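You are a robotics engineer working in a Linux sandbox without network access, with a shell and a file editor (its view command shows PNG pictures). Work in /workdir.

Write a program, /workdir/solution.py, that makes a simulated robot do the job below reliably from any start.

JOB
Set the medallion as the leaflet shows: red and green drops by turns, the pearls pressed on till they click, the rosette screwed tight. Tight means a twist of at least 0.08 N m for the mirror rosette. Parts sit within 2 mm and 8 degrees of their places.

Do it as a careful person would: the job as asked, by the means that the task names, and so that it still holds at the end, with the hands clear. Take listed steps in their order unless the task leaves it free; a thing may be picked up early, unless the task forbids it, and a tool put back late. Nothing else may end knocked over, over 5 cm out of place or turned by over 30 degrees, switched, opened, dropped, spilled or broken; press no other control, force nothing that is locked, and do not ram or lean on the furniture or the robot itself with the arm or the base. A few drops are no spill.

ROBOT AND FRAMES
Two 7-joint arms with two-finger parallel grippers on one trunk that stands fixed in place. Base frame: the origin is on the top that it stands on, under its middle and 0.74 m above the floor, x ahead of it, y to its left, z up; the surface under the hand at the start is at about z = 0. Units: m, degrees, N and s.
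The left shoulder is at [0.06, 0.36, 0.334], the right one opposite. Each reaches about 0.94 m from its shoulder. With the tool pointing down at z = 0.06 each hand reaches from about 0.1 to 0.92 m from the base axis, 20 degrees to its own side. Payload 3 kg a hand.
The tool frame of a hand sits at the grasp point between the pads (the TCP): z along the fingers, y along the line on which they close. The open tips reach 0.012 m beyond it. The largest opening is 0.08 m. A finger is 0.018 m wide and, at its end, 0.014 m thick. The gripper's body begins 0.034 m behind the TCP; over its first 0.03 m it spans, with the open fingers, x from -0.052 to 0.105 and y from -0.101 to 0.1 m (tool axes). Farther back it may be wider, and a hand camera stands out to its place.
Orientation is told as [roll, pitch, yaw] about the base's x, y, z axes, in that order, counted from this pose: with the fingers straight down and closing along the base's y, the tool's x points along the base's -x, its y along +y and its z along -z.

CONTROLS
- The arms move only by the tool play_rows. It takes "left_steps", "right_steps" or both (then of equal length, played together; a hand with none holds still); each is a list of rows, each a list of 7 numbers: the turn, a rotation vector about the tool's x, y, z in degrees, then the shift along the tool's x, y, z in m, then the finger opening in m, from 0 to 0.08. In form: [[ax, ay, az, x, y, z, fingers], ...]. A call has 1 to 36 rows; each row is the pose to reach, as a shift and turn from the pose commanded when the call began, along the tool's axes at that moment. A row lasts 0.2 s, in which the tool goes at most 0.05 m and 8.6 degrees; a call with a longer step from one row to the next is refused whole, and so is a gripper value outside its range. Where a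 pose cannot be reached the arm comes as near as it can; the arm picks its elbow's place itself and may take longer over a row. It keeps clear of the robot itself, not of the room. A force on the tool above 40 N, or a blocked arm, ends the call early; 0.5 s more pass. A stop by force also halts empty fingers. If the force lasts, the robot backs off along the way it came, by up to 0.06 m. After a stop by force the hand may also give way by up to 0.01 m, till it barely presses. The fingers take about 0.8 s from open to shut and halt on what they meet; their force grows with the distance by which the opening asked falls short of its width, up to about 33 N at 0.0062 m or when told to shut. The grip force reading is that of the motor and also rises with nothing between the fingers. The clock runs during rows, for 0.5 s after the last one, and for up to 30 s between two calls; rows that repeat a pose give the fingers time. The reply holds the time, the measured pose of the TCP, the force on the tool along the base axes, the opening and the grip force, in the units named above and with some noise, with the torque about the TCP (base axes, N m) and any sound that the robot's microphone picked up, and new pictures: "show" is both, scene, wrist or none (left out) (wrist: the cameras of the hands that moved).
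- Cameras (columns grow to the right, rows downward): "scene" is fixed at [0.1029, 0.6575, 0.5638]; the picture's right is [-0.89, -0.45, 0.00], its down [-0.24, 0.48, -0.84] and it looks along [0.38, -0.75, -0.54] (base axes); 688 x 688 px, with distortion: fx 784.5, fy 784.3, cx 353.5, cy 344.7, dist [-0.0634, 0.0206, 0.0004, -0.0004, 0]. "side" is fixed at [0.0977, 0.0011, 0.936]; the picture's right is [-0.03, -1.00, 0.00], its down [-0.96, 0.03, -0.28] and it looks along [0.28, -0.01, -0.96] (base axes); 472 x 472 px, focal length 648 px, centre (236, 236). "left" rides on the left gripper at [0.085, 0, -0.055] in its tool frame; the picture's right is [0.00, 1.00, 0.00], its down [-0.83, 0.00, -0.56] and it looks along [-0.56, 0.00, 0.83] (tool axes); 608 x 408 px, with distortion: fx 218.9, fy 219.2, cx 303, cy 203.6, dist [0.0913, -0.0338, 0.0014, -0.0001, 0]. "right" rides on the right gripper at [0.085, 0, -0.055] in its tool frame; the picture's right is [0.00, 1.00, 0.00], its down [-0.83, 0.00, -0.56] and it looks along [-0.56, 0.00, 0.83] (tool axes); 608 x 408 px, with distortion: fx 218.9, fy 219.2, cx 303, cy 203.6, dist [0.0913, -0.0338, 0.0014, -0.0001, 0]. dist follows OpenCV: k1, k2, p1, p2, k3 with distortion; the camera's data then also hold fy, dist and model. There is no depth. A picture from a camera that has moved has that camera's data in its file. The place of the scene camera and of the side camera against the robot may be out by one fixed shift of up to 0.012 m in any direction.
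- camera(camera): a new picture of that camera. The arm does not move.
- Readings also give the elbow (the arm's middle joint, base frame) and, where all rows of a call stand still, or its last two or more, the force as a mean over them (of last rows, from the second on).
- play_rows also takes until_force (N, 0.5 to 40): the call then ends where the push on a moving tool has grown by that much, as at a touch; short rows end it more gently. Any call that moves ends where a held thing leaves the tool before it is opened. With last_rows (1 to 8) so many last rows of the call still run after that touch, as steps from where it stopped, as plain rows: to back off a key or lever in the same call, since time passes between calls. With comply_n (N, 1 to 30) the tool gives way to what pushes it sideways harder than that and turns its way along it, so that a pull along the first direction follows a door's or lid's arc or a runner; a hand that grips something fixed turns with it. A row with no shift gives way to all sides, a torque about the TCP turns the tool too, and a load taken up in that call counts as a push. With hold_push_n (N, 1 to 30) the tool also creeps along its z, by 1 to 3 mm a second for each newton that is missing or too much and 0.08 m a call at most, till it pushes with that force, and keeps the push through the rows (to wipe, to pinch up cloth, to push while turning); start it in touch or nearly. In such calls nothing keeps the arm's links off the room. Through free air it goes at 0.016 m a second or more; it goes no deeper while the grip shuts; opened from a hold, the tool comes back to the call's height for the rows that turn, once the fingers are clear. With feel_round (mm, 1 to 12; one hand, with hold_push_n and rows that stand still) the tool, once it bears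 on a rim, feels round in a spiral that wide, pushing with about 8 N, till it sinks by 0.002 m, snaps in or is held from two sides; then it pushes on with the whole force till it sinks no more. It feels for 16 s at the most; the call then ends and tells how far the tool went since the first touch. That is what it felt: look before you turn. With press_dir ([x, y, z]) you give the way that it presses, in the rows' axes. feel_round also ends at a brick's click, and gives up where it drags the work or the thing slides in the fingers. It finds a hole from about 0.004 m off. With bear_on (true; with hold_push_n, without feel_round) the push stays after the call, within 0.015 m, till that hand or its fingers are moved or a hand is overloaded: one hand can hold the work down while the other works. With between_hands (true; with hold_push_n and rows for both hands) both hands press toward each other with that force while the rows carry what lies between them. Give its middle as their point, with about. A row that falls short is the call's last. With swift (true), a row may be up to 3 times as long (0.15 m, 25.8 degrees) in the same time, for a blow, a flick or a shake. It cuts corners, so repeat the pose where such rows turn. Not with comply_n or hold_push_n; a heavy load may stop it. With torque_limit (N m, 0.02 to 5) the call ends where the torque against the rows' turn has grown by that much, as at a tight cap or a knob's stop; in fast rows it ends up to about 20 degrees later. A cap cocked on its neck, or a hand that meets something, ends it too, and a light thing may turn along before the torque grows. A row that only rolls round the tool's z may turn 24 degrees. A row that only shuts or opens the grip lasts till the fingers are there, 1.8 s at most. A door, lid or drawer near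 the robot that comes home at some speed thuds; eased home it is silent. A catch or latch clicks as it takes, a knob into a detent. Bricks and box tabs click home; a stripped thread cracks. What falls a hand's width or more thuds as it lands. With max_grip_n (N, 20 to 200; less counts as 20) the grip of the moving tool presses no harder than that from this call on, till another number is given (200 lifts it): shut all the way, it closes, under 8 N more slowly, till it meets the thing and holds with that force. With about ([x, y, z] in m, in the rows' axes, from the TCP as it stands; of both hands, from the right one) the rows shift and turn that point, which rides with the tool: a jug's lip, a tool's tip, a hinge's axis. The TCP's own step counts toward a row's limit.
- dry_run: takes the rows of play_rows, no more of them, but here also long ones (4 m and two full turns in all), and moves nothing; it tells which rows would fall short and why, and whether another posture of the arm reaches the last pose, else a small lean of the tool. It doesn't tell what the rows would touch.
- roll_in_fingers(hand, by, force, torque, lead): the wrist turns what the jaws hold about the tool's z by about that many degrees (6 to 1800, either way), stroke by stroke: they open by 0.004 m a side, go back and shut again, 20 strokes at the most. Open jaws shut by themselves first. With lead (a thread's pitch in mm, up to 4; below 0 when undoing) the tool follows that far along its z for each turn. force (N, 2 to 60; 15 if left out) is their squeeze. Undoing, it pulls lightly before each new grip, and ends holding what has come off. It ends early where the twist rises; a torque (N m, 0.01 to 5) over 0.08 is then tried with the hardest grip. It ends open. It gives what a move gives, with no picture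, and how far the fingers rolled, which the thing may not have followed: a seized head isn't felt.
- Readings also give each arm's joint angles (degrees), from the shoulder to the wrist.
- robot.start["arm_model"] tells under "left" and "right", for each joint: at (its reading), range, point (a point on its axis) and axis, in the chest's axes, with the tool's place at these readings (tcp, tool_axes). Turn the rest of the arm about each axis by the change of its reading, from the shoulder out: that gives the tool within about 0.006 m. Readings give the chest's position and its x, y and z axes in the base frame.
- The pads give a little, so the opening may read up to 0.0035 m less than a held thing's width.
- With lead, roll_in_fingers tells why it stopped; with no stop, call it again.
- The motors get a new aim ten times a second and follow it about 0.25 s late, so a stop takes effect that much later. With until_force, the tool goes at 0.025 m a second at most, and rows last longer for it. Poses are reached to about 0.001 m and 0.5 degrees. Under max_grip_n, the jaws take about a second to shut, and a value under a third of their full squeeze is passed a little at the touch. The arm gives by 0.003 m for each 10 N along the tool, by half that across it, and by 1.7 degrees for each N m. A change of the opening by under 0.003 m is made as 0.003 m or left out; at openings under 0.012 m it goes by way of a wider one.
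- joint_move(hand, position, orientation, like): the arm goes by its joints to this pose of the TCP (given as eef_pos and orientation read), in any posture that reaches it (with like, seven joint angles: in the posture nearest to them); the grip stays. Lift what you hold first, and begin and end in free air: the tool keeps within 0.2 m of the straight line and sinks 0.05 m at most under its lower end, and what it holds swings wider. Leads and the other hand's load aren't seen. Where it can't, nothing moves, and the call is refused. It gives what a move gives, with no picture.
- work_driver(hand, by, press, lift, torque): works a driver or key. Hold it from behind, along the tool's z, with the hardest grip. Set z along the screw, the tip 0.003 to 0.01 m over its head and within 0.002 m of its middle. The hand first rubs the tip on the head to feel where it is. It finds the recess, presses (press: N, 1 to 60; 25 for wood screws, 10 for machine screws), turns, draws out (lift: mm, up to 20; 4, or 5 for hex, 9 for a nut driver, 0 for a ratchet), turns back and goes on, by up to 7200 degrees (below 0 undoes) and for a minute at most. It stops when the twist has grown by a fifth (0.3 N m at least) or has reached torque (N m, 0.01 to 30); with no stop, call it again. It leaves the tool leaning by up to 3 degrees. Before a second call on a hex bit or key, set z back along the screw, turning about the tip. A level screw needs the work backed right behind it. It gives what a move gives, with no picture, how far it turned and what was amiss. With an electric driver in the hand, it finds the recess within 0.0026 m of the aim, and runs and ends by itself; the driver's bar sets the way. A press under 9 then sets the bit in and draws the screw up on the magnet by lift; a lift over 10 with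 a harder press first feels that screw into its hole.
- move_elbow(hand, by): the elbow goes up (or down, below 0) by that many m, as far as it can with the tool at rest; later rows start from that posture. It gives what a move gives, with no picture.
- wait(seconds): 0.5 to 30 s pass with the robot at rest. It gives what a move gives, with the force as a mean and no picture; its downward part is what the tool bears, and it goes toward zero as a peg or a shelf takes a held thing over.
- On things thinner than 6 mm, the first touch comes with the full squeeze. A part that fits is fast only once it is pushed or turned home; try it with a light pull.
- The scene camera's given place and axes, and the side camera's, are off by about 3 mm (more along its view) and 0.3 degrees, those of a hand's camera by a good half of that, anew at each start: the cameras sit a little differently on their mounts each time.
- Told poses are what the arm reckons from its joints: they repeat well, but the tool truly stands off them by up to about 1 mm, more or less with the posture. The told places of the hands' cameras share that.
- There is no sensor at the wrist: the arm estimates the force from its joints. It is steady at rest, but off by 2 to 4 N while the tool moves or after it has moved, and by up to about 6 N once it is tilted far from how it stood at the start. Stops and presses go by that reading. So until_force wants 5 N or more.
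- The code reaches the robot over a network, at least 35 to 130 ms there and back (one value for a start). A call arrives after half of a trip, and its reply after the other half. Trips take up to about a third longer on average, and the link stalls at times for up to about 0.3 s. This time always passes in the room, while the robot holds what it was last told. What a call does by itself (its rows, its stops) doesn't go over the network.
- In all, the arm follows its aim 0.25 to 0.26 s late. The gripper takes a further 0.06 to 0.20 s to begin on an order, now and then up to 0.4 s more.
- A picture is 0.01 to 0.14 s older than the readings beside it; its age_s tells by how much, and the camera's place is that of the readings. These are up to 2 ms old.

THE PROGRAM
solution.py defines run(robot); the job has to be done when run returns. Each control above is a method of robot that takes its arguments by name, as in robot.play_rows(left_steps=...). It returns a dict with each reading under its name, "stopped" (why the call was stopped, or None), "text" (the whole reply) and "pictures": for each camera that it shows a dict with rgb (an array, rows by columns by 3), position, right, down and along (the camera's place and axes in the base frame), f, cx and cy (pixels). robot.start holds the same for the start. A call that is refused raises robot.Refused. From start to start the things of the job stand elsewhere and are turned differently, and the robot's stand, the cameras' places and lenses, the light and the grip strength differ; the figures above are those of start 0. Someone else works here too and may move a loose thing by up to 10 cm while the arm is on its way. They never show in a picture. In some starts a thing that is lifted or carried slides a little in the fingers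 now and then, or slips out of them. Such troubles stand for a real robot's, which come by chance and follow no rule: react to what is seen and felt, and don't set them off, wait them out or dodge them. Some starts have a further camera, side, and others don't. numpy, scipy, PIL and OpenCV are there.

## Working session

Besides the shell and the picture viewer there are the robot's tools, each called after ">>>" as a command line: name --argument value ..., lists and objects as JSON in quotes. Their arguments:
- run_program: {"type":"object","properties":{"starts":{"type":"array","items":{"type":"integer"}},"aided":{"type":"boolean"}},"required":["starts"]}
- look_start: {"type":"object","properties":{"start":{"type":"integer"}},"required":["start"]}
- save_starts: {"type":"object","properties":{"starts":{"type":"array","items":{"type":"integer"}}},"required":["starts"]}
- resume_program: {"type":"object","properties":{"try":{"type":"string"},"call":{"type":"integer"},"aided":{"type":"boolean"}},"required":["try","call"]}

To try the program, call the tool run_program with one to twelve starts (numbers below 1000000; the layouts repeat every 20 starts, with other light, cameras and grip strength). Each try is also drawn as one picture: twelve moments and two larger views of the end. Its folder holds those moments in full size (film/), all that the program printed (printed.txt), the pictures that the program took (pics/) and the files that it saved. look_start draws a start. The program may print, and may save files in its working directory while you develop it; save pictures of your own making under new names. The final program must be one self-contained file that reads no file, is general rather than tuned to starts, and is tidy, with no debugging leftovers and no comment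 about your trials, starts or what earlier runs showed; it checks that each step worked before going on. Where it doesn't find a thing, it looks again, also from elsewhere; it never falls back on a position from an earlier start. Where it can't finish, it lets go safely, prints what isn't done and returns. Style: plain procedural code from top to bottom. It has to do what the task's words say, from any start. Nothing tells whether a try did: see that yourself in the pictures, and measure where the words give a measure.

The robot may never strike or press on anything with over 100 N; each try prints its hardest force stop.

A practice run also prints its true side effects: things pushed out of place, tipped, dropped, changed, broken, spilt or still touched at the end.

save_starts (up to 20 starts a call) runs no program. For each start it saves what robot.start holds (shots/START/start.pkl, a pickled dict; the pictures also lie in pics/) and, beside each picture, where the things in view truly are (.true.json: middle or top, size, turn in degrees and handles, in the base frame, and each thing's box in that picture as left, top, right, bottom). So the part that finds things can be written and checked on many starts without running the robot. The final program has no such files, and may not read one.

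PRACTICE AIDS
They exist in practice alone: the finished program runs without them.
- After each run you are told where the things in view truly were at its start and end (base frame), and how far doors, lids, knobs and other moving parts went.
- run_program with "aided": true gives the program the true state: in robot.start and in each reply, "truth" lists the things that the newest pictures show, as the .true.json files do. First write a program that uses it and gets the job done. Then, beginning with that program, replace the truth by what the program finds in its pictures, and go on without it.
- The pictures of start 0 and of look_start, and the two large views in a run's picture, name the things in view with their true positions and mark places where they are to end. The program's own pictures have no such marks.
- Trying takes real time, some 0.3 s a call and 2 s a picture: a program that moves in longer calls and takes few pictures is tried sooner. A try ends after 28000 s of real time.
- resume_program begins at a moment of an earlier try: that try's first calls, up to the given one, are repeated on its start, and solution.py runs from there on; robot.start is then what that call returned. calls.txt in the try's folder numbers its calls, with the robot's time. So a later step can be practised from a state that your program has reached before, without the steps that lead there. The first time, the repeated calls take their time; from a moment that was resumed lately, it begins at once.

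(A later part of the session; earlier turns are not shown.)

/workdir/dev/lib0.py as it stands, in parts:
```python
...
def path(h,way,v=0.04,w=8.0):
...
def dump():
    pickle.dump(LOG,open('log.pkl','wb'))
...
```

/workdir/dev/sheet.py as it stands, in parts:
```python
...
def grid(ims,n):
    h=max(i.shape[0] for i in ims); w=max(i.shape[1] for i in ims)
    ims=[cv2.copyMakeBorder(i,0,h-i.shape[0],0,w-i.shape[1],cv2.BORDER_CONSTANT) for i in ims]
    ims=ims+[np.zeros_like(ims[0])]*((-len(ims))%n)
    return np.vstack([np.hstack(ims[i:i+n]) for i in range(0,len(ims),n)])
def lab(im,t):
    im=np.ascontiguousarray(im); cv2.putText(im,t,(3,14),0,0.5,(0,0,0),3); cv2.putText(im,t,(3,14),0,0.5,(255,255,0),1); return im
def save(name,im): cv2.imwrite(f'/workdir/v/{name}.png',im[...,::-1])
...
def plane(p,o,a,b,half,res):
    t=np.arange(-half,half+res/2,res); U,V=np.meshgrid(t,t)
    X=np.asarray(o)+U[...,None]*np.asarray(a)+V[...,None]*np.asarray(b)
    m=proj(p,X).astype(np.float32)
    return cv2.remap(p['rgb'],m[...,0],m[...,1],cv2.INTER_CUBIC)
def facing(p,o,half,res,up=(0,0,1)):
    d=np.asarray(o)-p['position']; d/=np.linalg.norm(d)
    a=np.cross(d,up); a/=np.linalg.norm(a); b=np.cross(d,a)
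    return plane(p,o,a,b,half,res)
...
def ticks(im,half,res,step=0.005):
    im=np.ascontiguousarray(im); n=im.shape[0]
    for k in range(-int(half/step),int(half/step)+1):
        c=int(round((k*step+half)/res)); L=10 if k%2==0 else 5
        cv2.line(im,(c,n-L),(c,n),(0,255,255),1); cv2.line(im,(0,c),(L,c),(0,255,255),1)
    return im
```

>>> run_program --starts '[0,7,8,9]' --aided true

```text
start 0: the program ran to its end; ended at 132 s after 63 calls; force stops 0; side effects: none; picture: runs/006_start0/film.png
truly, at the start (base frame, m): red drop stone middle [0.365, 0.08, 0.017], turned -108.0 degrees; green drop stone middle [0.236, 0.154, 0.017], turned -5.0 degrees; red drop stone middle [0.481, 0.259, 0.007], turned 149.0 degrees; green drop stone middle [0.491, 0.004, 0.007], turned -130.0 degrees; red drop stone middle [0.482, -0.186, 0.013], turned 22.0 degrees; green drop stone middle [0.375, -0.245, 0.017], turned 179.0 degrees; half drilled pearl middle [0.362, 0.162, 0.017], turned 72.0 degrees; half drilled pearl middle [0.4, 0.106, 0.017], turned 6.0 degrees; half drilled pearl middle [0.296, 0.238, 0.007], turned -54.0 degrees; half drilled pearl middle [0.404, -0.193, 0.017], turned -30.0 degrees; half drilled pearl middle [0.276, -0.211, 0.017], turned 148.0 degrees; half drilled pearl middle [0.228, -0.076, 0.007], turned -87.0 degrees; mirror rosette middle [0.486, -0.13, 0.015], turned 14.0 degrees; medallion leaflet middle [0.619, -0.057, 0.133], turned -90.0 degrees; reel holder middle [0.53, 0.34, 0.023], turned -90.0 degrees; medallion frame middle [0.37, -0.04, 0.026], turned -90.0 degrees
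truly, at the end (base frame, m): red drop stone middle [0.365, 0.08, 0.017], turned -108.0 degrees; green drop stone middle [0.236, 0.154, 0.017], turned -5.0 degrees; red drop stone middle [0.481, 0.259, 0.007], turned 149.0 degrees; green drop stone middle [0.491, 0.004, 0.007], turned -130.0 degrees; red drop stone middle [0.482, -0.186, 0.013], turned 22.0 degrees; green drop stone middle [0.375, -0.245, 0.017], turned 179.0 degrees; half drilled pearl middle [0.362, 0.162, 0.017], turned 72.0 degrees; half drilled pearl middle [0.4, 0.106, 0.017], turned 6.0 degrees; half drilled pearl middle [0.296, 0.238, 0.007], turned -54.0 degrees; half drilled pearl middle [0.404, -0.193, 0.017], turned -30.0 degrees; half drilled pearl middle [0.276, -0.211, 0.017], turned 148.0 degrees; half drilled pearl middle [0.228, -0.076, 0.007], turned -87.0 degrees; mirror rosette middle [0.486, -0.13, 0.015], turned 14.0 degrees; pearl thread middle [0.408, 0.413, 0.005]; reel holder middle [0.53, 0.34, 0.023], turned -90.0 degrees; blue setting board middle [0.355, -0.04, 0.009], turned -90.0 degrees
red 0.482,-0.186,0.013 22.0 39 right True t 97.1 [ 0.451 -0.099  0.053] [-0.6  0.  -0.2] [  0.   0. 150.] [ -5.  26.  33. 140. -37.  23. -89.]
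part red 0.482,-0.186,0.013 22.0 39 right True t 98.6 [ 0.482 -0.187  0.093] [ 0.3 -1.   0.3] [  0.   0. 150.] [ -22.   17.   40.  144.  -27.   25. -108.]
part red 0.482,-0.186,0.013 22.0 39 right True t 103.1 [ 0.552 -0.126  0.13 ] [-0.2 -0.4 -0.5] [ 0.  0. -0.] [  2.  19.  23. 128. -13.  35.  35.]
part red 0.482,-0.186,0.013 22.0 39 right True t 104.6 [ 0.552 -0.247  0.13 ] [-0.4 -0.6 -0.4] [ 0. -0. -0.] [-12.  14.  24. 137. -11.  31.  21.]
part red 0.482,-0.186,0.013 22.0 39 right True t 106.3 [ 0.482 -0.186  0.055] [ 0.1 -0.1 -0.4] [-0. -0. -0.] [ -0.  20.  19. 144. -22.  18.  38.]
part rosette 0.486,-0.13,0.015 14.0 62 right True t 110.9 [ 0.395 -0.148  0.054] [-0.3 -0.5 -0.5] [ -0.   0. 150.] [-25.  22.  46. 151. -53.  20. -80.]
part rosette 0.486,-0.13,0.015 14.0 62 right True t 112.4 [ 0.455 -0.042  0.054] [-0.2  0.7 -0.8] [  0.   0. 150.] [-11.  35.  45. 131. -50.  32. -77.]
part rosette 0.486,-0.13,0.015 14.0 62 right True t 113.9 [ 0.485 -0.13   0.099] [-0.8 -0.5  0. ] [ -0.   0. 150.] [-29.  26.  53. 138. -41.  32. -93.]
part rosette 0.486,-0.13,0.015 14.0 62 right True t 118.5 [ 0.556 -0.07   0.136] [-0.1 -0.4 -0.7] [-0.  0. -0.] [ -2.  25.  32. 121. -21.  40.  45.]
part rosette 0.486,-0.13,0.015 14.0 62 right True t 120.0 [ 0.555 -0.191  0.137] [-0.8 -1.1 -0.1] [ 0.  0. -0.] [-14.  17.  32. 132. -15.  34.  30.]
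part rosette 0.486,-0.13,0.015 14.0 62 right True t 121.4 [ 0.486 -0.13   0.055] [-0.2 -0.1 -0.3] [-0.  0. -0.] [ -0.  24.  24. 138. -28.  22.  48.]
part green 0.236,0.154,0.017 -5.0 0 right True t 124.5 [0.243 0.246 0.056] [-0.2 -0.  -0.8] [-0.  0. 45.] [ 40.  45.  35. 105. -38.  42.  52.]
part green 0.236,0.154,0.017 -5.0 0 right True t 125.8 [0.328 0.16  0.056] [-0.2 -0.6 -0.9] [ 0. -0. 45.] [ 26.  40.  36. 116. -39.  36.  44.]
part green 0.236,0.154,0.017 -5.0 0 right True t 127.1 [0.236 0.153 0.056] [-0.2 -1.  -0.6] [-0. -0. 45.] [ 32.  34.  36. 126. -40.  32.  54.]
part pearl 0.296,0.238,0.007 -54.0 0 right True t 128.8 [0.303 0.33  0.046] [-0.5 -0.3 -0.7] [-0.  0. 45.] [ 47.  61.  33.  76. -36.  54.  43.]
part pearl 0.296,0.238,0.007 -54.0 0 right True t 130.2 [0.388 0.245 0.046] [ 0.2 -0.3 -0.8] [ 0. -0. 45.] [ 33.  54.  34.  91. -38.  47.  38.]
part pearl 0.296,0.238,0.007 -54.0 0 right True t 131.5 [0.297 0.238 0.047] [ 0.7 -0.2 -0.1] [-0. -0. 45.] [ 37.  48.  34. 103. -39.  42.  47.]

start 7: the program ran to its end; ended at 137 s after 63 calls; force stops 0; side effects: none; picture: runs/006_start7/film.png
truly, at the start (base frame, m): red drop stone middle [0.422, 0.102, 0.017], turned 133.0 degrees; green drop stone middle [0.377, -0.312, 0.007], turned 173.0 degrees; red drop stone middle [0.396, 0.252, 0.007], turned 151.0 degrees; green drop stone middle [0.493, 0.162, 0.007], turned -86.0 degrees; red drop stone middle [0.482, -0.251, 0.013], turned 0.0 degrees; green drop stone middle [0.486, -0.058, 0.007], turned -94.0 degrees; half drilled pearl middle [0.336, 0.158, 0.017], turned 3.0 degrees; half drilled pearl middle [0.377, 0.098, 0.017], turned -171.0 degrees; half drilled pearl middle [0.253, 0.163, 0.017], turned 147.0 degrees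; half drilled pearl middle [0.357, -0.134, 0.017], turned 94.0 degrees; half drilled pearl middle [0.216, -0.254, 0.007], turned -121.0 degrees; half drilled pearl middle [0.246, -0.107, 0.017], turned 123.0 degrees; mirror rosette middle [0.445, -0.187, 0.022], turned -164.0 degrees; medallion leaflet middle [0.619, -0.033, 0.133], turned -92.0 degrees; reel holder middle [0.53, 0.34, 0.023], turned -90.0 degrees; medallion frame middle [0.37, -0.04, 0.026], turned -90.0 degrees
truly, at the end (base frame, m): red drop stone middle [0.422, 0.102, 0.017], turned 133.0 degrees; green drop stone middle [0.377, -0.312, 0.007], turned 173.0 degrees; red drop stone middle [0.396, 0.252, 0.007], turned 151.0 degrees; green drop stone middle [0.493, 0.162, 0.007], turned -86.0 degrees; red drop stone middle [0.482, -0.251, 0.013], turned 0.0 degrees; green drop stone middle [0.486, -0.058, 0.007], turned -94.0 degrees; half drilled pearl middle [0.336, 0.158, 0.017], turned 3.0 degrees; half drilled pearl middle [0.377, 0.098, 0.017], turned -171.0 degrees; half drilled pearl middle [0.253, 0.163, 0.017], turned 147.0 degrees; half drilled pearl middle [0.357, -0.134, 0.017], turned 94.0 degrees; half drilled pearl middle [0.216, -0.254, 0.007], turned -121.0 degrees; half drilled pearl middle [0.246, -0.107, 0.017], turned 123.0 degrees; mirror rosette middle [0.445, -0.187, 0.022], turned -164.0 degrees; reel holder middle [0.53, 0.34, 0.023], turned -90.0 degrees; pearl thread middle [0.408, 0.413, 0.005]; teal end bead middle [0.335, 0.511, 0.01], turned 90.0 degrees
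18.  -6.]
part pearl 0.357,-0.134,0.017 94.0 0 right True t 106.0 [ 0.417 -0.064  0.062] [ 0.  -0.5  0. ] [ 0.  0. 90.] [-11.  27.  44. 140. -45.  26. -19.]
part pearl 0.357,-0.134,0.017 94.0 0 right True t 107.6 [ 0.357 -0.135  0.057] [-0.4 -0.6  0. ] [ 0.  0. 90.] [-17.  17.  43. 156. -48.  16. -18.]
part green 0.486,-0.058,0.007 -94.0 90 right True t 109.8 [ 0.395 -0.075  0.062] [-0.5  0.1  0.4] [  0.   0. 150.] [-21.  30.  53. 144. -56.  29. -71.]
part green 0.486,-0.058,0.007 -94.0 90 right True t 111.6 [0.455 0.03  0.054] [-0.8  0.5  0.2] [  0.   0. 150.] [ -5.  44.  48. 121. -53.  40. -71.]
part green 0.486,-0.058,0.007 -94.0 90 right True t 113.0 [ 0.486 -0.058  0.104] [-0.1  0.   0.4] [ -0.  -0. 150.] [-24.  34.  56. 130. -47.  40. -83.]
part green 0.486,-0.058,0.007 -94.0 90 right True t 117.6 [0.556 0.002 0.137] [-0.2  0.3  0.5] [-0. -0. -0.] [  6.  31.  32. 112. -24.  44.  52.]
part green 0.486,-0.058,0.007 -94.0 90 right True t 119.2 [ 0.556 -0.118  0.144] [-0.2 -0.2  0.3] [ 0. -0.  0.] [ -7.  20.  33. 127. -18.  38.  38.]
part green 0.486,-0.058,0.007 -94.0 90 right True t 120.8 [ 0.486 -0.058  0.047] [-0.2  0.3  0.1] [-0. -0.  0.] [  6.  30.  26. 130. -31.  26.  57.]
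part pearl 0.336,0.158,0.017 3.0 0 right True t 123.3 [0.366 0.245 0.057] [-0.7  0.1  0.2] [-0.  0. 30.] [ 35.  50.  32.  94. -35.  46.  53.]
part pearl 0.336,0.158,0.017 3.0 0 right True t 124.7 [0.426 0.14  0.057] [-0.2 -0.5  0.1] [ 0. -0. 30.] [ 22.  43.  33. 109. -36.  39.  46.]
part pearl 0.336,0.158,0.017 3.0 0 right True t 125.9 [0.336 0.158 0.058] [-0.2 -0.1  0.9] [ 0. -0. 30.] [ 27.  39.  34. 116. -38.  36.  57.]
part pearl 0.253,0.163,0.017 147.0 0 right True t 127.3 [0.26  0.254 0.057] [-0.5 -0.5  0.2] [-0.  0. 45.] [ 39.  48.  36. 102. -39.  44.  50.]
part pearl 0.253,0.163,0.017 147.0 0 right True t 128.9 [0.345 0.17  0.057] [-0.2 -0.2  0.1] [ 0. -0. 45.] [ 25.  42.  37. 113. -40.  38.  42.]
part pearl 0.253,0.163,0.017 147.0 0 right True t 130.1 [0.253 0.163 0.057] [-0.4 -0.3  0.3] [-0. -0. 45.] [ 30.  37.  37. 122. -41.  34.  52.]
part red 0.396,0.252,0.007 151.0 0 right True t 134.1 [0.325 0.192 0.048] [-0.7  0.   0.6] [   0.    0. -180.] [ 14.  56.  54. 108. -61.  51. -80.]
part red 0.396,0.252,0.007 151.0 0 right True t 135.5 [0.326 0.311 0.047] [-0.1 -1.2 -0.3] [  0.   0. 180.] [ 33.  68.  51.  78. -56.  61. -86.]
part red 0.396,0.252,0.007 151.0 0 right True t 136.8 [0.395 0.252 0.047] [-0.8 -0.4 -0. ] [   0.    0. -180.] [ 22.  65.  52.  86. -57.  58. -90.]

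start 8: the program ran to its end; ended at 117 s after 60 calls; force stops 0; side effects: none; picture: runs/006_start8/film.png
truly, at the start (base frame, m): red drop stone middle [0.437, 0.146, 0.017], turned 4.0 degrees; green drop stone middle [0.262, 0.028, 0.017], turned -48.0 degrees; red drop stone middle [0.338, 0.226, 0.007], turned 51.0 degrees; green drop stone middle [0.394, 0.062, 0.017], turned -62.0 degrees; red drop stone middle [0.5, -0.246, 0.007], turned 101.0 degrees; green drop stone middle [0.345, -0.243, 0.017], turned 30.0 degrees; half drilled pearl middle [0.361, 0.151, 0.017], turned 135.0 degrees; half drilled pearl middle [0.365, 0.118, 0.017], turned -172.0 degrees; half drilled pearl middle [0.227, 0.148, 0.007], turned 159.0 degrees; half drilled pearl middle [0.357, -0.192, 0.017], turned 90.0 degrees; half drilled pearl middle [0.29, -0.254, 0.017], turned -149.0 degrees; half drilled pearl middle [0.242, -0.09, 0.017], turned 0.0 degrees; mirror rosette middle [0.486, -0.187, 0.015], turned 103.0 degrees; reel holder middle [0.53, 0.34, 0.023], turned -90.0 degrees; medallion leaflet middle [0.627, -0.013, 0.133], turned -89.0 degrees; medallion frame middle [0.37, -0.04, 0.026], turned -90.0 degrees
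truly, at the end (base frame, m): red drop stone middle [0.437, 0.146, 0.017], turned 4.0 degrees; green drop stone middle [0.262, 0.028, 0.017], turned -48.0 degrees; red drop stone middle [0.338, 0.226, 0.007], turned 51.0 degrees; green drop stone middle [0.394, 0.062, 0.017], turned -62.0 degrees; red drop stone middle [0.5, -0.246, 0.007], turned 101.0 degrees; green drop stone middle [0.345, -0.243, 0.017], turned 30.0 degrees; half drilled pearl middle [0.361, 0.151, 0.017], turned 135.0 degrees; half drilled pearl middle [0.365, 0.118, 0.017], turned -172.0 degrees; half drilled pearl middle [0.227, 0.148, 0.007], turned 159.0 degrees; half drilled pearl middle [0.357, -0.192, 0.017], turned 90.0 degrees; half drilled pearl middle [0.29, -0.254, 0.017], turned -149.0 degrees; half drilled pearl middle [0.242, -0.09, 0.017], turned 0.0 degrees; mirror rosette middle [0.486, -0.187, 0.015], turned 103.0 degrees; pearl thread middle [0.408, 0.413, 0.005]; reel holder middle [0.53, 0.34, 0.023], turned -90.0 degrees; medallion frame middle [0.37, -0.04, 0.026], turned -90.0 degrees
105.]
part red 0.5,-0.246,0.007 101.0 180 right True t 83.4 [ 0.469 -0.159  0.055] [-0.1  0.1  0.1] [  0.  -0. 150.] [-13.  24.  33. 142. -36.  22. -98.]
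part red 0.5,-0.246,0.007 101.0 180 right True t 84.8 [ 0.5   -0.247  0.07 ] [ 0.  -0.7  0.1] [  0.  -0. 150.] [ -26.   20.   35.  144.  -31.   22. -113.]
part red 0.5,-0.246,0.007 101.0 180 right True t 89.0 [ 0.552 -0.17   0.116] [ 0.   0.2 -0.3] [-0.  0. 15.] [ -6.  19.  26. 132. -16.  32.  18.]
part red 0.5,-0.246,0.007 101.0 180 right True t 90.9 [ 0.583 -0.286  0.104] [ 0.1 -0.7  0.2] [-0.  0. 15.] [-17.  21.  24. 131. -17.  31.   5.]
part red 0.5,-0.246,0.007 101.0 180 right True t 92.3 [ 0.5   -0.246  0.055] [-0.4 -0.1 -0.4] [-0.  0. 15.] [-10.  20.  20. 144. -23.  18.  16.]
part rosette 0.486,-0.187,0.015 103.0 62 right True t 96.3 [ 0.395 -0.204  0.055] [-0.2 -0.3  0.3] [  0.  -0. 150.] [-32.  18.  46. 156. -51.  17. -88.]
part rosette 0.486,-0.187,0.015 103.0 62 right True t 97.7 [ 0.455 -0.099  0.055] [-0.1  0.7 -0.4] [  0.  -0. 150.] [-18.  31.  44. 138. -49.  28. -82.]
part rosette 0.486,-0.187,0.015 103.0 62 right True t 99.1 [ 0.486 -0.188  0.079] [-0.3 -0.7 -0.1] [  0.   0. 150.] [-33.  25.  49. 142. -43.  28. -97.]
part rosette 0.486,-0.187,0.015 103.0 62 right True t 103.6 [ 0.556 -0.127  0.12 ] [ 0.3  0.  -0.3] [ 0.  0. -0.] [ -6.  23.  31. 127. -20.  35.  39.]
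part rosette 0.486,-0.187,0.015 103.0 62 right True t 105.2 [ 0.556 -0.247  0.115] [ 0.2 -0.2 -0.2] [0. 0. 0.] [-18.  18.  29. 135. -16.  30.  24.]
part rosette 0.486,-0.187,0.015 103.0 62 right True t 106.7 [ 0.485 -0.187  0.055] [-0.6 -0.4 -0.4] [0. 0. 0.] [ -8.  22.  25. 143. -28.  19.  42.]
part pearl 0.227,0.148,0.007 159.0 0 right False t 110.0 [0.217 0.227 0.047] [0. 0. 0.] [-0.  0. 58.] [ 39.  44.  36. 111. -41.  39.  43.]
part pearl 0.227,0.148,0.007 159.0 0 right True t 111.2 [0.314 0.177 0.047] [-0.1 -1.2 -0.1] [ 0. -0. 60.] [ 28.  43.  37. 114. -42.  37.  32.]
part pearl 0.227,0.148,0.007 159.0 0 right True t 112.4 [0.227 0.148 0.047] [-0.2 -0.4  0.4] [-0. -1. 60.] [ 31.  36.  37. 127. -44.  30.  42.]
part red 0.338,0.226,0.007 51.0 0 right True t 114.1 [0.322 0.316 0.048] [ 0.7 -0.4  0.8] [ 0. -0. 60.] [ 43.  60.  35.  79. -38.  53.  28.]
part red 0.338,0.226,0.007 51.0 0 right True t 115.6 [0.425 0.256 0.048] [ 0.  -0.5  1. ] [ 0. -0. 60.] [ 32.  58.  35.  82. -39.  51.  19.]
part red 0.338,0.226,0.007 51.0 0 right True t 116.8 [0.338 0.225 0.048] [ 0.5 -1.1  0.7] [-0. -1. 60.] [ 32.  49.  36. 102. -40.  42.  29.]

start 9: the program ran to its end; ended at 116 s after 60 calls; force stops 0; side effects: none; picture: runs/006_start9/film.png
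truly, at the start (base frame, m): red drop stone middle [0.467, 0.094, 0.017], turned 60.0 degrees; green drop stone middle [0.369, -0.333, 0.007], turned 139.0 degrees; red drop stone middle [0.3, -0.156, 0.017], turned 55.0 degrees; green drop stone middle [0.482, -0.105, 0.013], turned -3.0 degrees; red drop stone middle [0.402, -0.241, 0.017], turned 49.0 degrees; green drop stone middle [0.449, -0.241, 0.017], turned -164.0 degrees; half drilled pearl middle [0.35, 0.155, 0.017], turned 90.0 degrees; half drilled pearl middle [0.352, 0.09, 0.017], turned 90.0 degrees; half drilled pearl middle [0.257, 0.182, 0.017], turned -93.0 degrees; half drilled pearl middle [0.341, -0.188, 0.017], turned -13.0 degrees; half drilled pearl middle [0.289, -0.306, 0.007], turned 121.0 degrees; half drilled pearl middle [0.217, -0.063, 0.007], turned 60.0 degrees; mirror rosette middle [0.409, -0.183, 0.022], turned 178.0 degrees; medallion leaflet middle [0.62, -0.028, 0.133], turned -88.0 degrees; reel holder middle [0.53, 0.34, 0.023], turned -90.0 degrees; medallion frame middle [0.37, -0.04, 0.026], turned -90.0 degrees
truly, at the end (base frame, m): red drop stone middle [0.467, 0.094, 0.017], turned 60.0 degrees; green drop stone middle [0.369, -0.333, 0.007], turned 139.0 degrees; red drop stone middle [0.3, -0.156, 0.017], turned 55.0 degrees; green drop stone middle [0.482, -0.105, 0.013], turned -3.0 degrees; red drop stone middle [0.402, -0.241, 0.017], turned 49.0 degrees; green drop stone middle [0.449, -0.241, 0.017], turned -164.0 degrees; half drilled pearl middle [0.35, 0.155, 0.017], turned 90.0 degrees; half drilled pearl middle [0.353, 0.09, 0.017], turned 90.0 degrees; half drilled pearl middle [0.257, 0.182, 0.017], turned -93.0 degrees; half drilled pearl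 middle [0.341, -0.188, 0.017], turned -13.0 degrees; half drilled pearl middle [0.289, -0.306, 0.007], turned 121.0 degrees; half drilled pearl middle [0.217, -0.063, 0.007], turned 60.0 degrees; mirror rosette middle [0.409, -0.183, 0.022], turned 178.0 degrees; blue setting board middle [0.355, -0.04, 0.009], turned -90.0 degrees; medallion frame middle [0.37, -0.04, 0.026], turned -90.0 degrees; pearl thread middle [0.408, 0.413, 0.005]
22.  30.]
part green 0.449,-0.241,0.017 -164.0 0 right True t 86.5 [ 0.532 -0.281  0.057] [-0.2 -0.6 -0.1] [ 0. -0. 15.] [-20.  23.  25. 139. -27.  21.  14.]
part green 0.449,-0.241,0.017 -164.0 0 right True t 87.7 [ 0.449 -0.242  0.058] [-0.3 -0.6  0.5] [ 0. -0. 15.] [-15.  16.  26. 153. -28.  14.  23.]
part rosette 0.409,-0.183,0.022 178.0 0 right True t 89.3 [ 0.44  -0.096  0.061] [-0.   0.  -0.8] [-0.  0. 30.] [ -2.  22.  32. 142. -33.  22.  29.]
part rosette 0.409,-0.183,0.022 178.0 0 right True t 90.8 [ 0.499 -0.201  0.062] [-0.4 -0.8 -0.3] [ 0.  0. 30.] [-15.  22.  30. 141. -31.  22.  12.]
part rosette 0.409,-0.183,0.022 178.0 0 right True t 92.0 [ 0.409 -0.184  0.062] [ 0.3 -0.8  0.3] [-0. -0. 30.] [-11.  14.  31. 155. -31.  14.  20.]
part green 0.482,-0.105,0.013 -3.0 36 right True t 95.9 [ 0.391 -0.122  0.062] [ 0.  -0.2 -0.4] [  0.   0. 150.] [-28.  25.  53. 149. -55.  24. -75.]
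part green 0.482,-0.105,0.013 -3.0 36 right True t 97.3 [ 0.451 -0.018  0.061] [-0.3 -0.2 -0.9] [  0.  -0. 150.] [-12.  38.  49. 129. -52.  36. -74.]
part green 0.482,-0.105,0.013 -3.0 36 right True t 98.5 [ 0.482 -0.106  0.084] [-0.1 -0.8  0.1] [ -0.   0. 150.] [-28.  32.  54. 135. -49.  35. -85.]
part green 0.482,-0.105,0.013 -3.0 36 right True t 102.8 [ 0.534 -0.029  0.101] [ 0.1 -0.5 -1. ] [ 0.  0. 15.] [  2.  30.  32. 120. -26.  37.  38.]
part green 0.482,-0.105,0.013 -3.0 36 right True t 104.6 [ 0.565 -0.146  0.149] [ 0.3 -0.9 -0.2] [ 0.  0. 15.] [-13.  20.  36. 127. -19.  38.  21.]
part green 0.482,-0.105,0.013 -3.0 36 right True t 106.0 [ 0.482 -0.106  0.053] [-0.4 -0.9 -0.3] [ 0.  0. 15.] [ -1.  26.  27. 136. -31.  23.  38.]
part pearl 0.35,0.155,0.017 90.0 0 right True t 108.7 [0.357 0.247 0.057] [ 0.2  0.3 -0.2] [ 0.  0. 45.] [ 34.  51.  34.  94. -37.  47.  40.]
part pearl 0.35,0.155,0.017 90.0 0 right True t 110.1 [0.442 0.161 0.057] [ 0.4 -0.8 -0.2] [ 0.  0. 45.] [ 23.  46.  33. 102. -36.  42.  31.]
part pearl 0.35,0.155,0.017 90.0 0 right True t 111.3 [0.351 0.155 0.057] [ 0.7 -0.2 -0.3] [ 0. -0. 45.] [ 25.  40.  35. 115. -39.  36.  41.]
part pearl 0.257,0.182,0.017 -93.0 0 right False t 113.0 [0.246 0.268 0.056] [0. 0. 0.] [ 0.  0. 59.] [ 40.  49.  37. 100. -40.  45.  38.]
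part pearl 0.257,0.182,0.017 -93.0 0 right True t 114.4 [0.344 0.213 0.058] [-0.2  0.1  0.6] [ 0. -0. 60.] [ 29.  47.  37. 104. -40.  43.  28.]
part pearl 0.257,0.182,0.017 -93.0 0 right True t 115.6 [0.256 0.182 0.057] [-0.5 -0.3  0.1] [-0. -0. 60.] [ 31.  39.  38. 118. -42.  36.  38.]
```

```bash
cd /workdir && grep -h -B1 "False\|>>" runs/006_*/printed.txt | cut -c1-330 | head -30; cat > dev/sheet2.py <<'EOF'
import pickle,sys,cv2,numpy as np,glob
sys.path.insert(0,'/workdir/dev')
from sheet import grid,lab,save,proj,ray,plane,facing,tri,ticks
def load(run):
    L=pickle.load(open(f'/workdir/runs/{run}/log.pkl','rb'))
    for tag,n,kw,r in L:
        for c,p in (r.get('pictures') or {}).items():
            if p['rgb'].ndim<3: p['rgb']=cv2.imdecode(p['rgb'],1)
    return L
def pics(run):
    return [(i,tag,c,p,r) for i,(tag,n,kw,r) in enumerate(load(run)) for c,p in (r.get('pictures') or {}).items()]
def parts(run):
    D={}
    for i,tag,c,p,r in pics(run):
        if tag.startswith('part '): D.setdefault(tag,[]).append(p)
    out=[]
    for tag,ps in D.items():
        _,k,c,y,t=tag.split(); out.append((k,np.array(eval(c)),float(y),float(t),ps))
    return out
EOF
python - <<'EOF'
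import sys; sys.path.insert(0,'/workdir/dev')
from sheet2 import *
L=load('006_start0'); print(sum(r.get('real',0) for *_,r in L), [round(r.get('real',0),1) for *_,r in L][:20])
ims=[]
for s in (0,7,8,9):
    for k,c,y,t,ps in parts(f'006_start{s}'):
        if t>3: ims+=[lab(facing(p,c,0.025,0.00025),f'{s} {k} t{t:.0f}' if j==0 else '') for j,p in enumerate(ps)]
print(len(ims)); save('a',grid(ims[:36],6)); save('b',grid(ims[36:],6))
EOF
```

```text
part pearl 0.216,-0.254,0.007 -121.0 0 left True t 27.4 [ 0.256 -0.171  0.047] [ 0.4 -0.  -0.1] [  0.  -0. 105.] [   6.   66.   67.  116.  -76.   60. -142.]
part pearl 0.216,-0.254,0.007 -121.0 0 left False t 28.6 [ 0.223 -0.241  0.047] [0. 0. 0.] [  0.  -0. 105.] [  18.   70.   65.  104.  -74.   62. -141.]
--
calib left True t 23.8 [ 0.349 -0.019  0.08 ] [-0.1 -0.4 -0.1] [  0.   0. 135.] [ -24.   54.   71.  135.  -73.   53. -126.]
part pearl 0.29,-0.254,0.017 -149.0 0 left False t 25.9 [ 0.208 -0.216  0.058] [0. 0. 0.] [ -0.   0. 120.] [  15.   66.   66.  111.  -73.   61. -123.]
--
part rosette 0.486,-0.187,0.015 103.0 62 right True t 106.7 [ 0.485 -0.187  0.055] [-0.6 -0.4 -0.4] [0. 0. 0.] [ -8.  22.  25. 143. -28.  19.  42.]
part pearl 0.227,0.148,0.007 159.0 0 right False t 110.0 [0.217 0.227 0.047] [0. 0. 0.] [-0.  0. 58.] [ 39.  44.  36. 111. -41.  39.  43.]
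--
calib left True t 22.3 [ 0.349 -0.019  0.08 ] [0.6 0.2 0.2] [  0.   0. 135.] [ -22.   50.   69.  136.  -70.   49. -127.]
part pearl 0.289,-0.306,0.007 121.0 0 left False t 24.4 [ 0.225 -0.235  0.052] [0. 0. 0.] [  0.  -0. 122.] [  19.   65.   62.  106.  -70.   59. -125.]
--
part pearl 0.35,0.155,0.017 90.0 0 right True t 111.3 [0.351 0.155 0.057] [ 0.7 -0.2 -0.3] [ 0. -0. 45.] [ 25.  40.  35. 115. -39.  36.  41.]
part pearl 0.257,0.182,0.017 -93.0 0 right False t 113.0 [0.246 0.268 0.056] [0. 0. 0.] [ 0.  0. 59.] [ 40.  49.  37. 100. -40.  45.  38.]
93.14317584037781 [0, 1.5, 1.3, 1.3, 1.7, 1.5, 1.2, 1.6, 1.9, 1.9, 2.0, 1.5, 1.1, 1.1, 1.5, 1.2, 1.2, 1.5, 1.3, 1.2]
60
```

View /workdir/v/a.png

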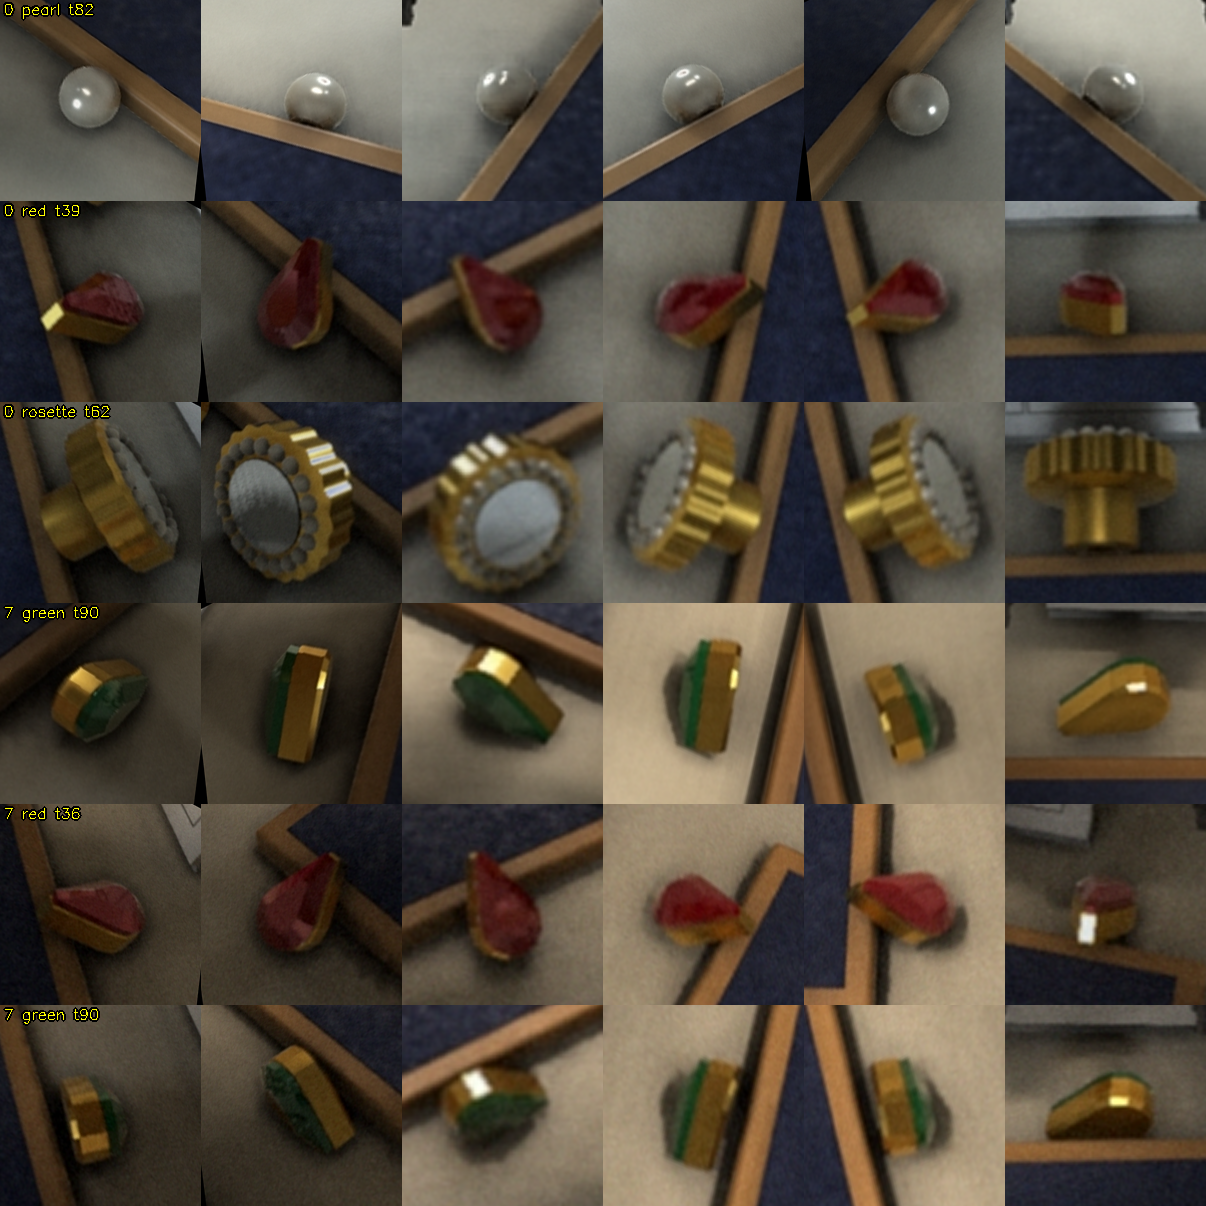

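View /workdir/v/b.png

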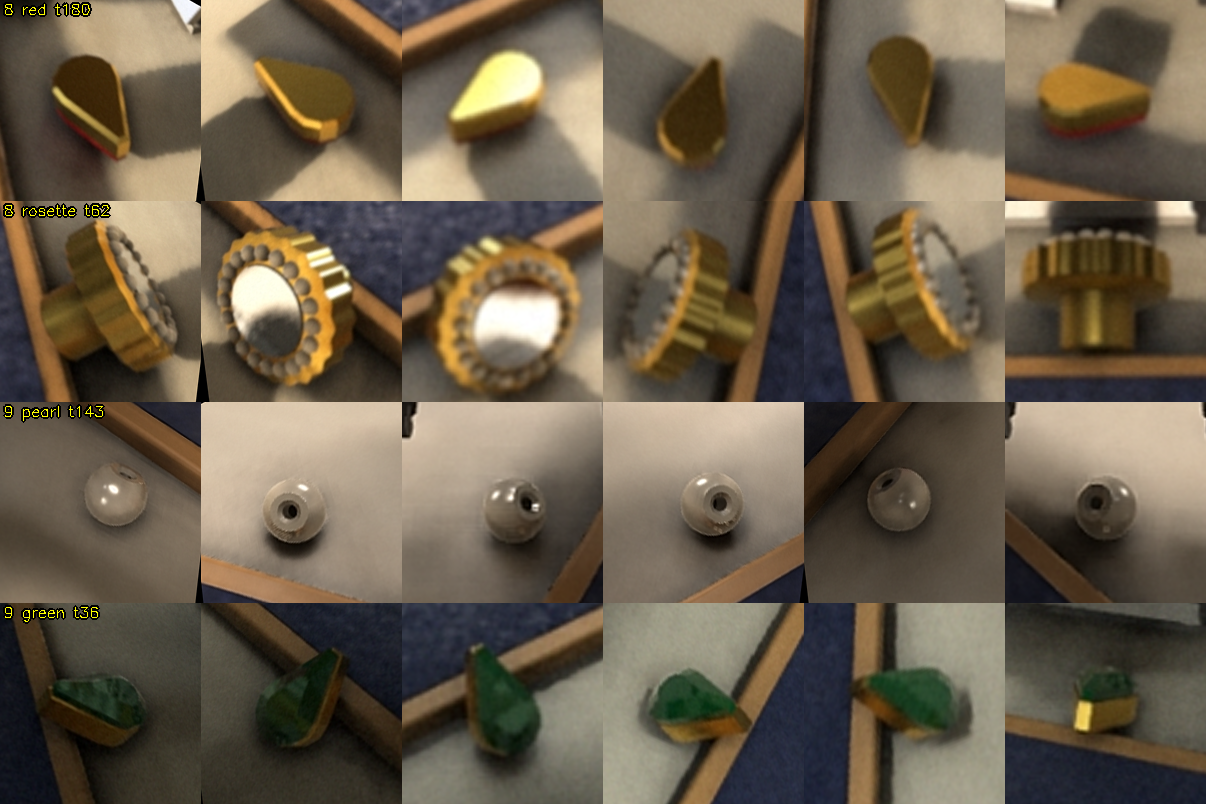

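```bash
cd /workdir && python - <<'EOF'
import sys; sys.path.insert(0,'/workdir/dev')
from sheet2 import *
for s in (7,8,9):
  for tag,n,kw,r in load(f'006_start{s}'):
    if 'short' in r.get('text',''): print(s,tag,[l for l in r['text'].split('\n') if 'short' in l])
EOF
```

```text
7 part pearl 0.216,-0.254,0.007 -121.0 0 ["left hand out of reach, approached as far as the arm can: row 3 (row 3: the arm would meet the robot's body; short by 0.015 m and 0.0 degrees)"]
8 part pearl 0.29,-0.254,0.017 -149.0 0 ["left hand out of reach, approached as far as the arm can: row 7 (row 7: the arm would meet the robot's body; short by 0.009 m and 1.0 degrees)"]
8 part pearl 0.227,0.148,0.007 159.0 0 ["right hand out of reach, approached as far as the arm can: row 13 (row 13: the arm would meet the robot's body; short by 0.015 m and 2.0 degrees)"]
9 part pearl 0.289,-0.306,0.007 121.0 0 ["left hand out of reach, approached as far as the arm can: row 7 (row 7: the arm would meet the robot's body; short by 0.009 m and 0.0 degrees)"]
9 part pearl 0.257,0.182,0.017 -93.0 0 ["right hand out of reach, approached as far as the arm can: row 5 (row 5: the arm would meet the robot's body; short by 0.007 m and 1.0 degrees)"]
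```

```bash
cd /workdir && cat > dev/hook.py <<'EOF'


# ---- dev hook: logs every call
import pickle as _pk, time as _tm, builtins as _bi
LOG=[]; TAG=['']; _OUT=[]
def print(*a,**k): _OUT.append(' '.join(map(str,a)))
class _Spy:
    def __init__(s,r): s.r=r; s.start=r.start; s.Refused=r.Refused; LOG.append(('start','start',{},r.start))
    def __getattr__(s,n):
        f=getattr(s.r,n)
        def g(**kw):
            t=_tm.time(); r=f(**kw); r['real']=_tm.time()-t
            LOG.append((TAG[0],n,{k:v for k,v in kw.items() if not k.endswith('steps')},r))
            ex=[l for l in r['text'].split('\n') if l and ('short' in l or not l.startswith(('left','right','chest','t:','every row'))) and n!='camera' and not l.endswith('.png')]
            if ex: print('      >>',len(LOG)-1,n,' / '.join(ex)[:330])
            return r
        return g
def _dump():
    out=[]
    for tag,n,kw,r in LOG:
        r=dict(r)
        if r.get('pictures'):
            r['pictures']={c:dict(p,rgb=cv2.imencode('.png',p['rgb'])[1]) for c,p in r['pictures'].items()}
        out.append((tag,n,kw,r))
    _pk.dump(out,open('log.pkl','wb'))
    open('out.txt','w').write('\n'.join(_OUT)+'\n')
EOF
cat src/1_base.py src/3_room.py src/4_motion.py dev/hook.py dev/c1.py > solution.py && python -c "import solution" && python - <<'EOF'
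import sys; sys.path.insert(0,'/workdir/dev')
from sheet2 import *
P=[(c,p) for i,tag,c,p,r in pics('006_start8') if tag=='calib']
ims=[ticks(plane(p,[0.37,-0.04,0.034],[0,-1,0],[-1,0,0],0.075,0.00025),0.075,0.00025) for c,p in P[4:6]]
P=[(c,p) for i,tag,c,p,r in pics('002_start0') if tag=='frame'] if 0 else None
import sheet
ims+=[ticks(plane(p,[0.37,-0.04,0.034],[0,-1,0],[-1,0,0],0.075,0.00025),0.075,0.00025) for i,tag,c,p,r in sheet.pics('002_start0') if tag=='frame'][:2]
save('a',grid(ims,2))
EOF
```

```text
(no output)
```

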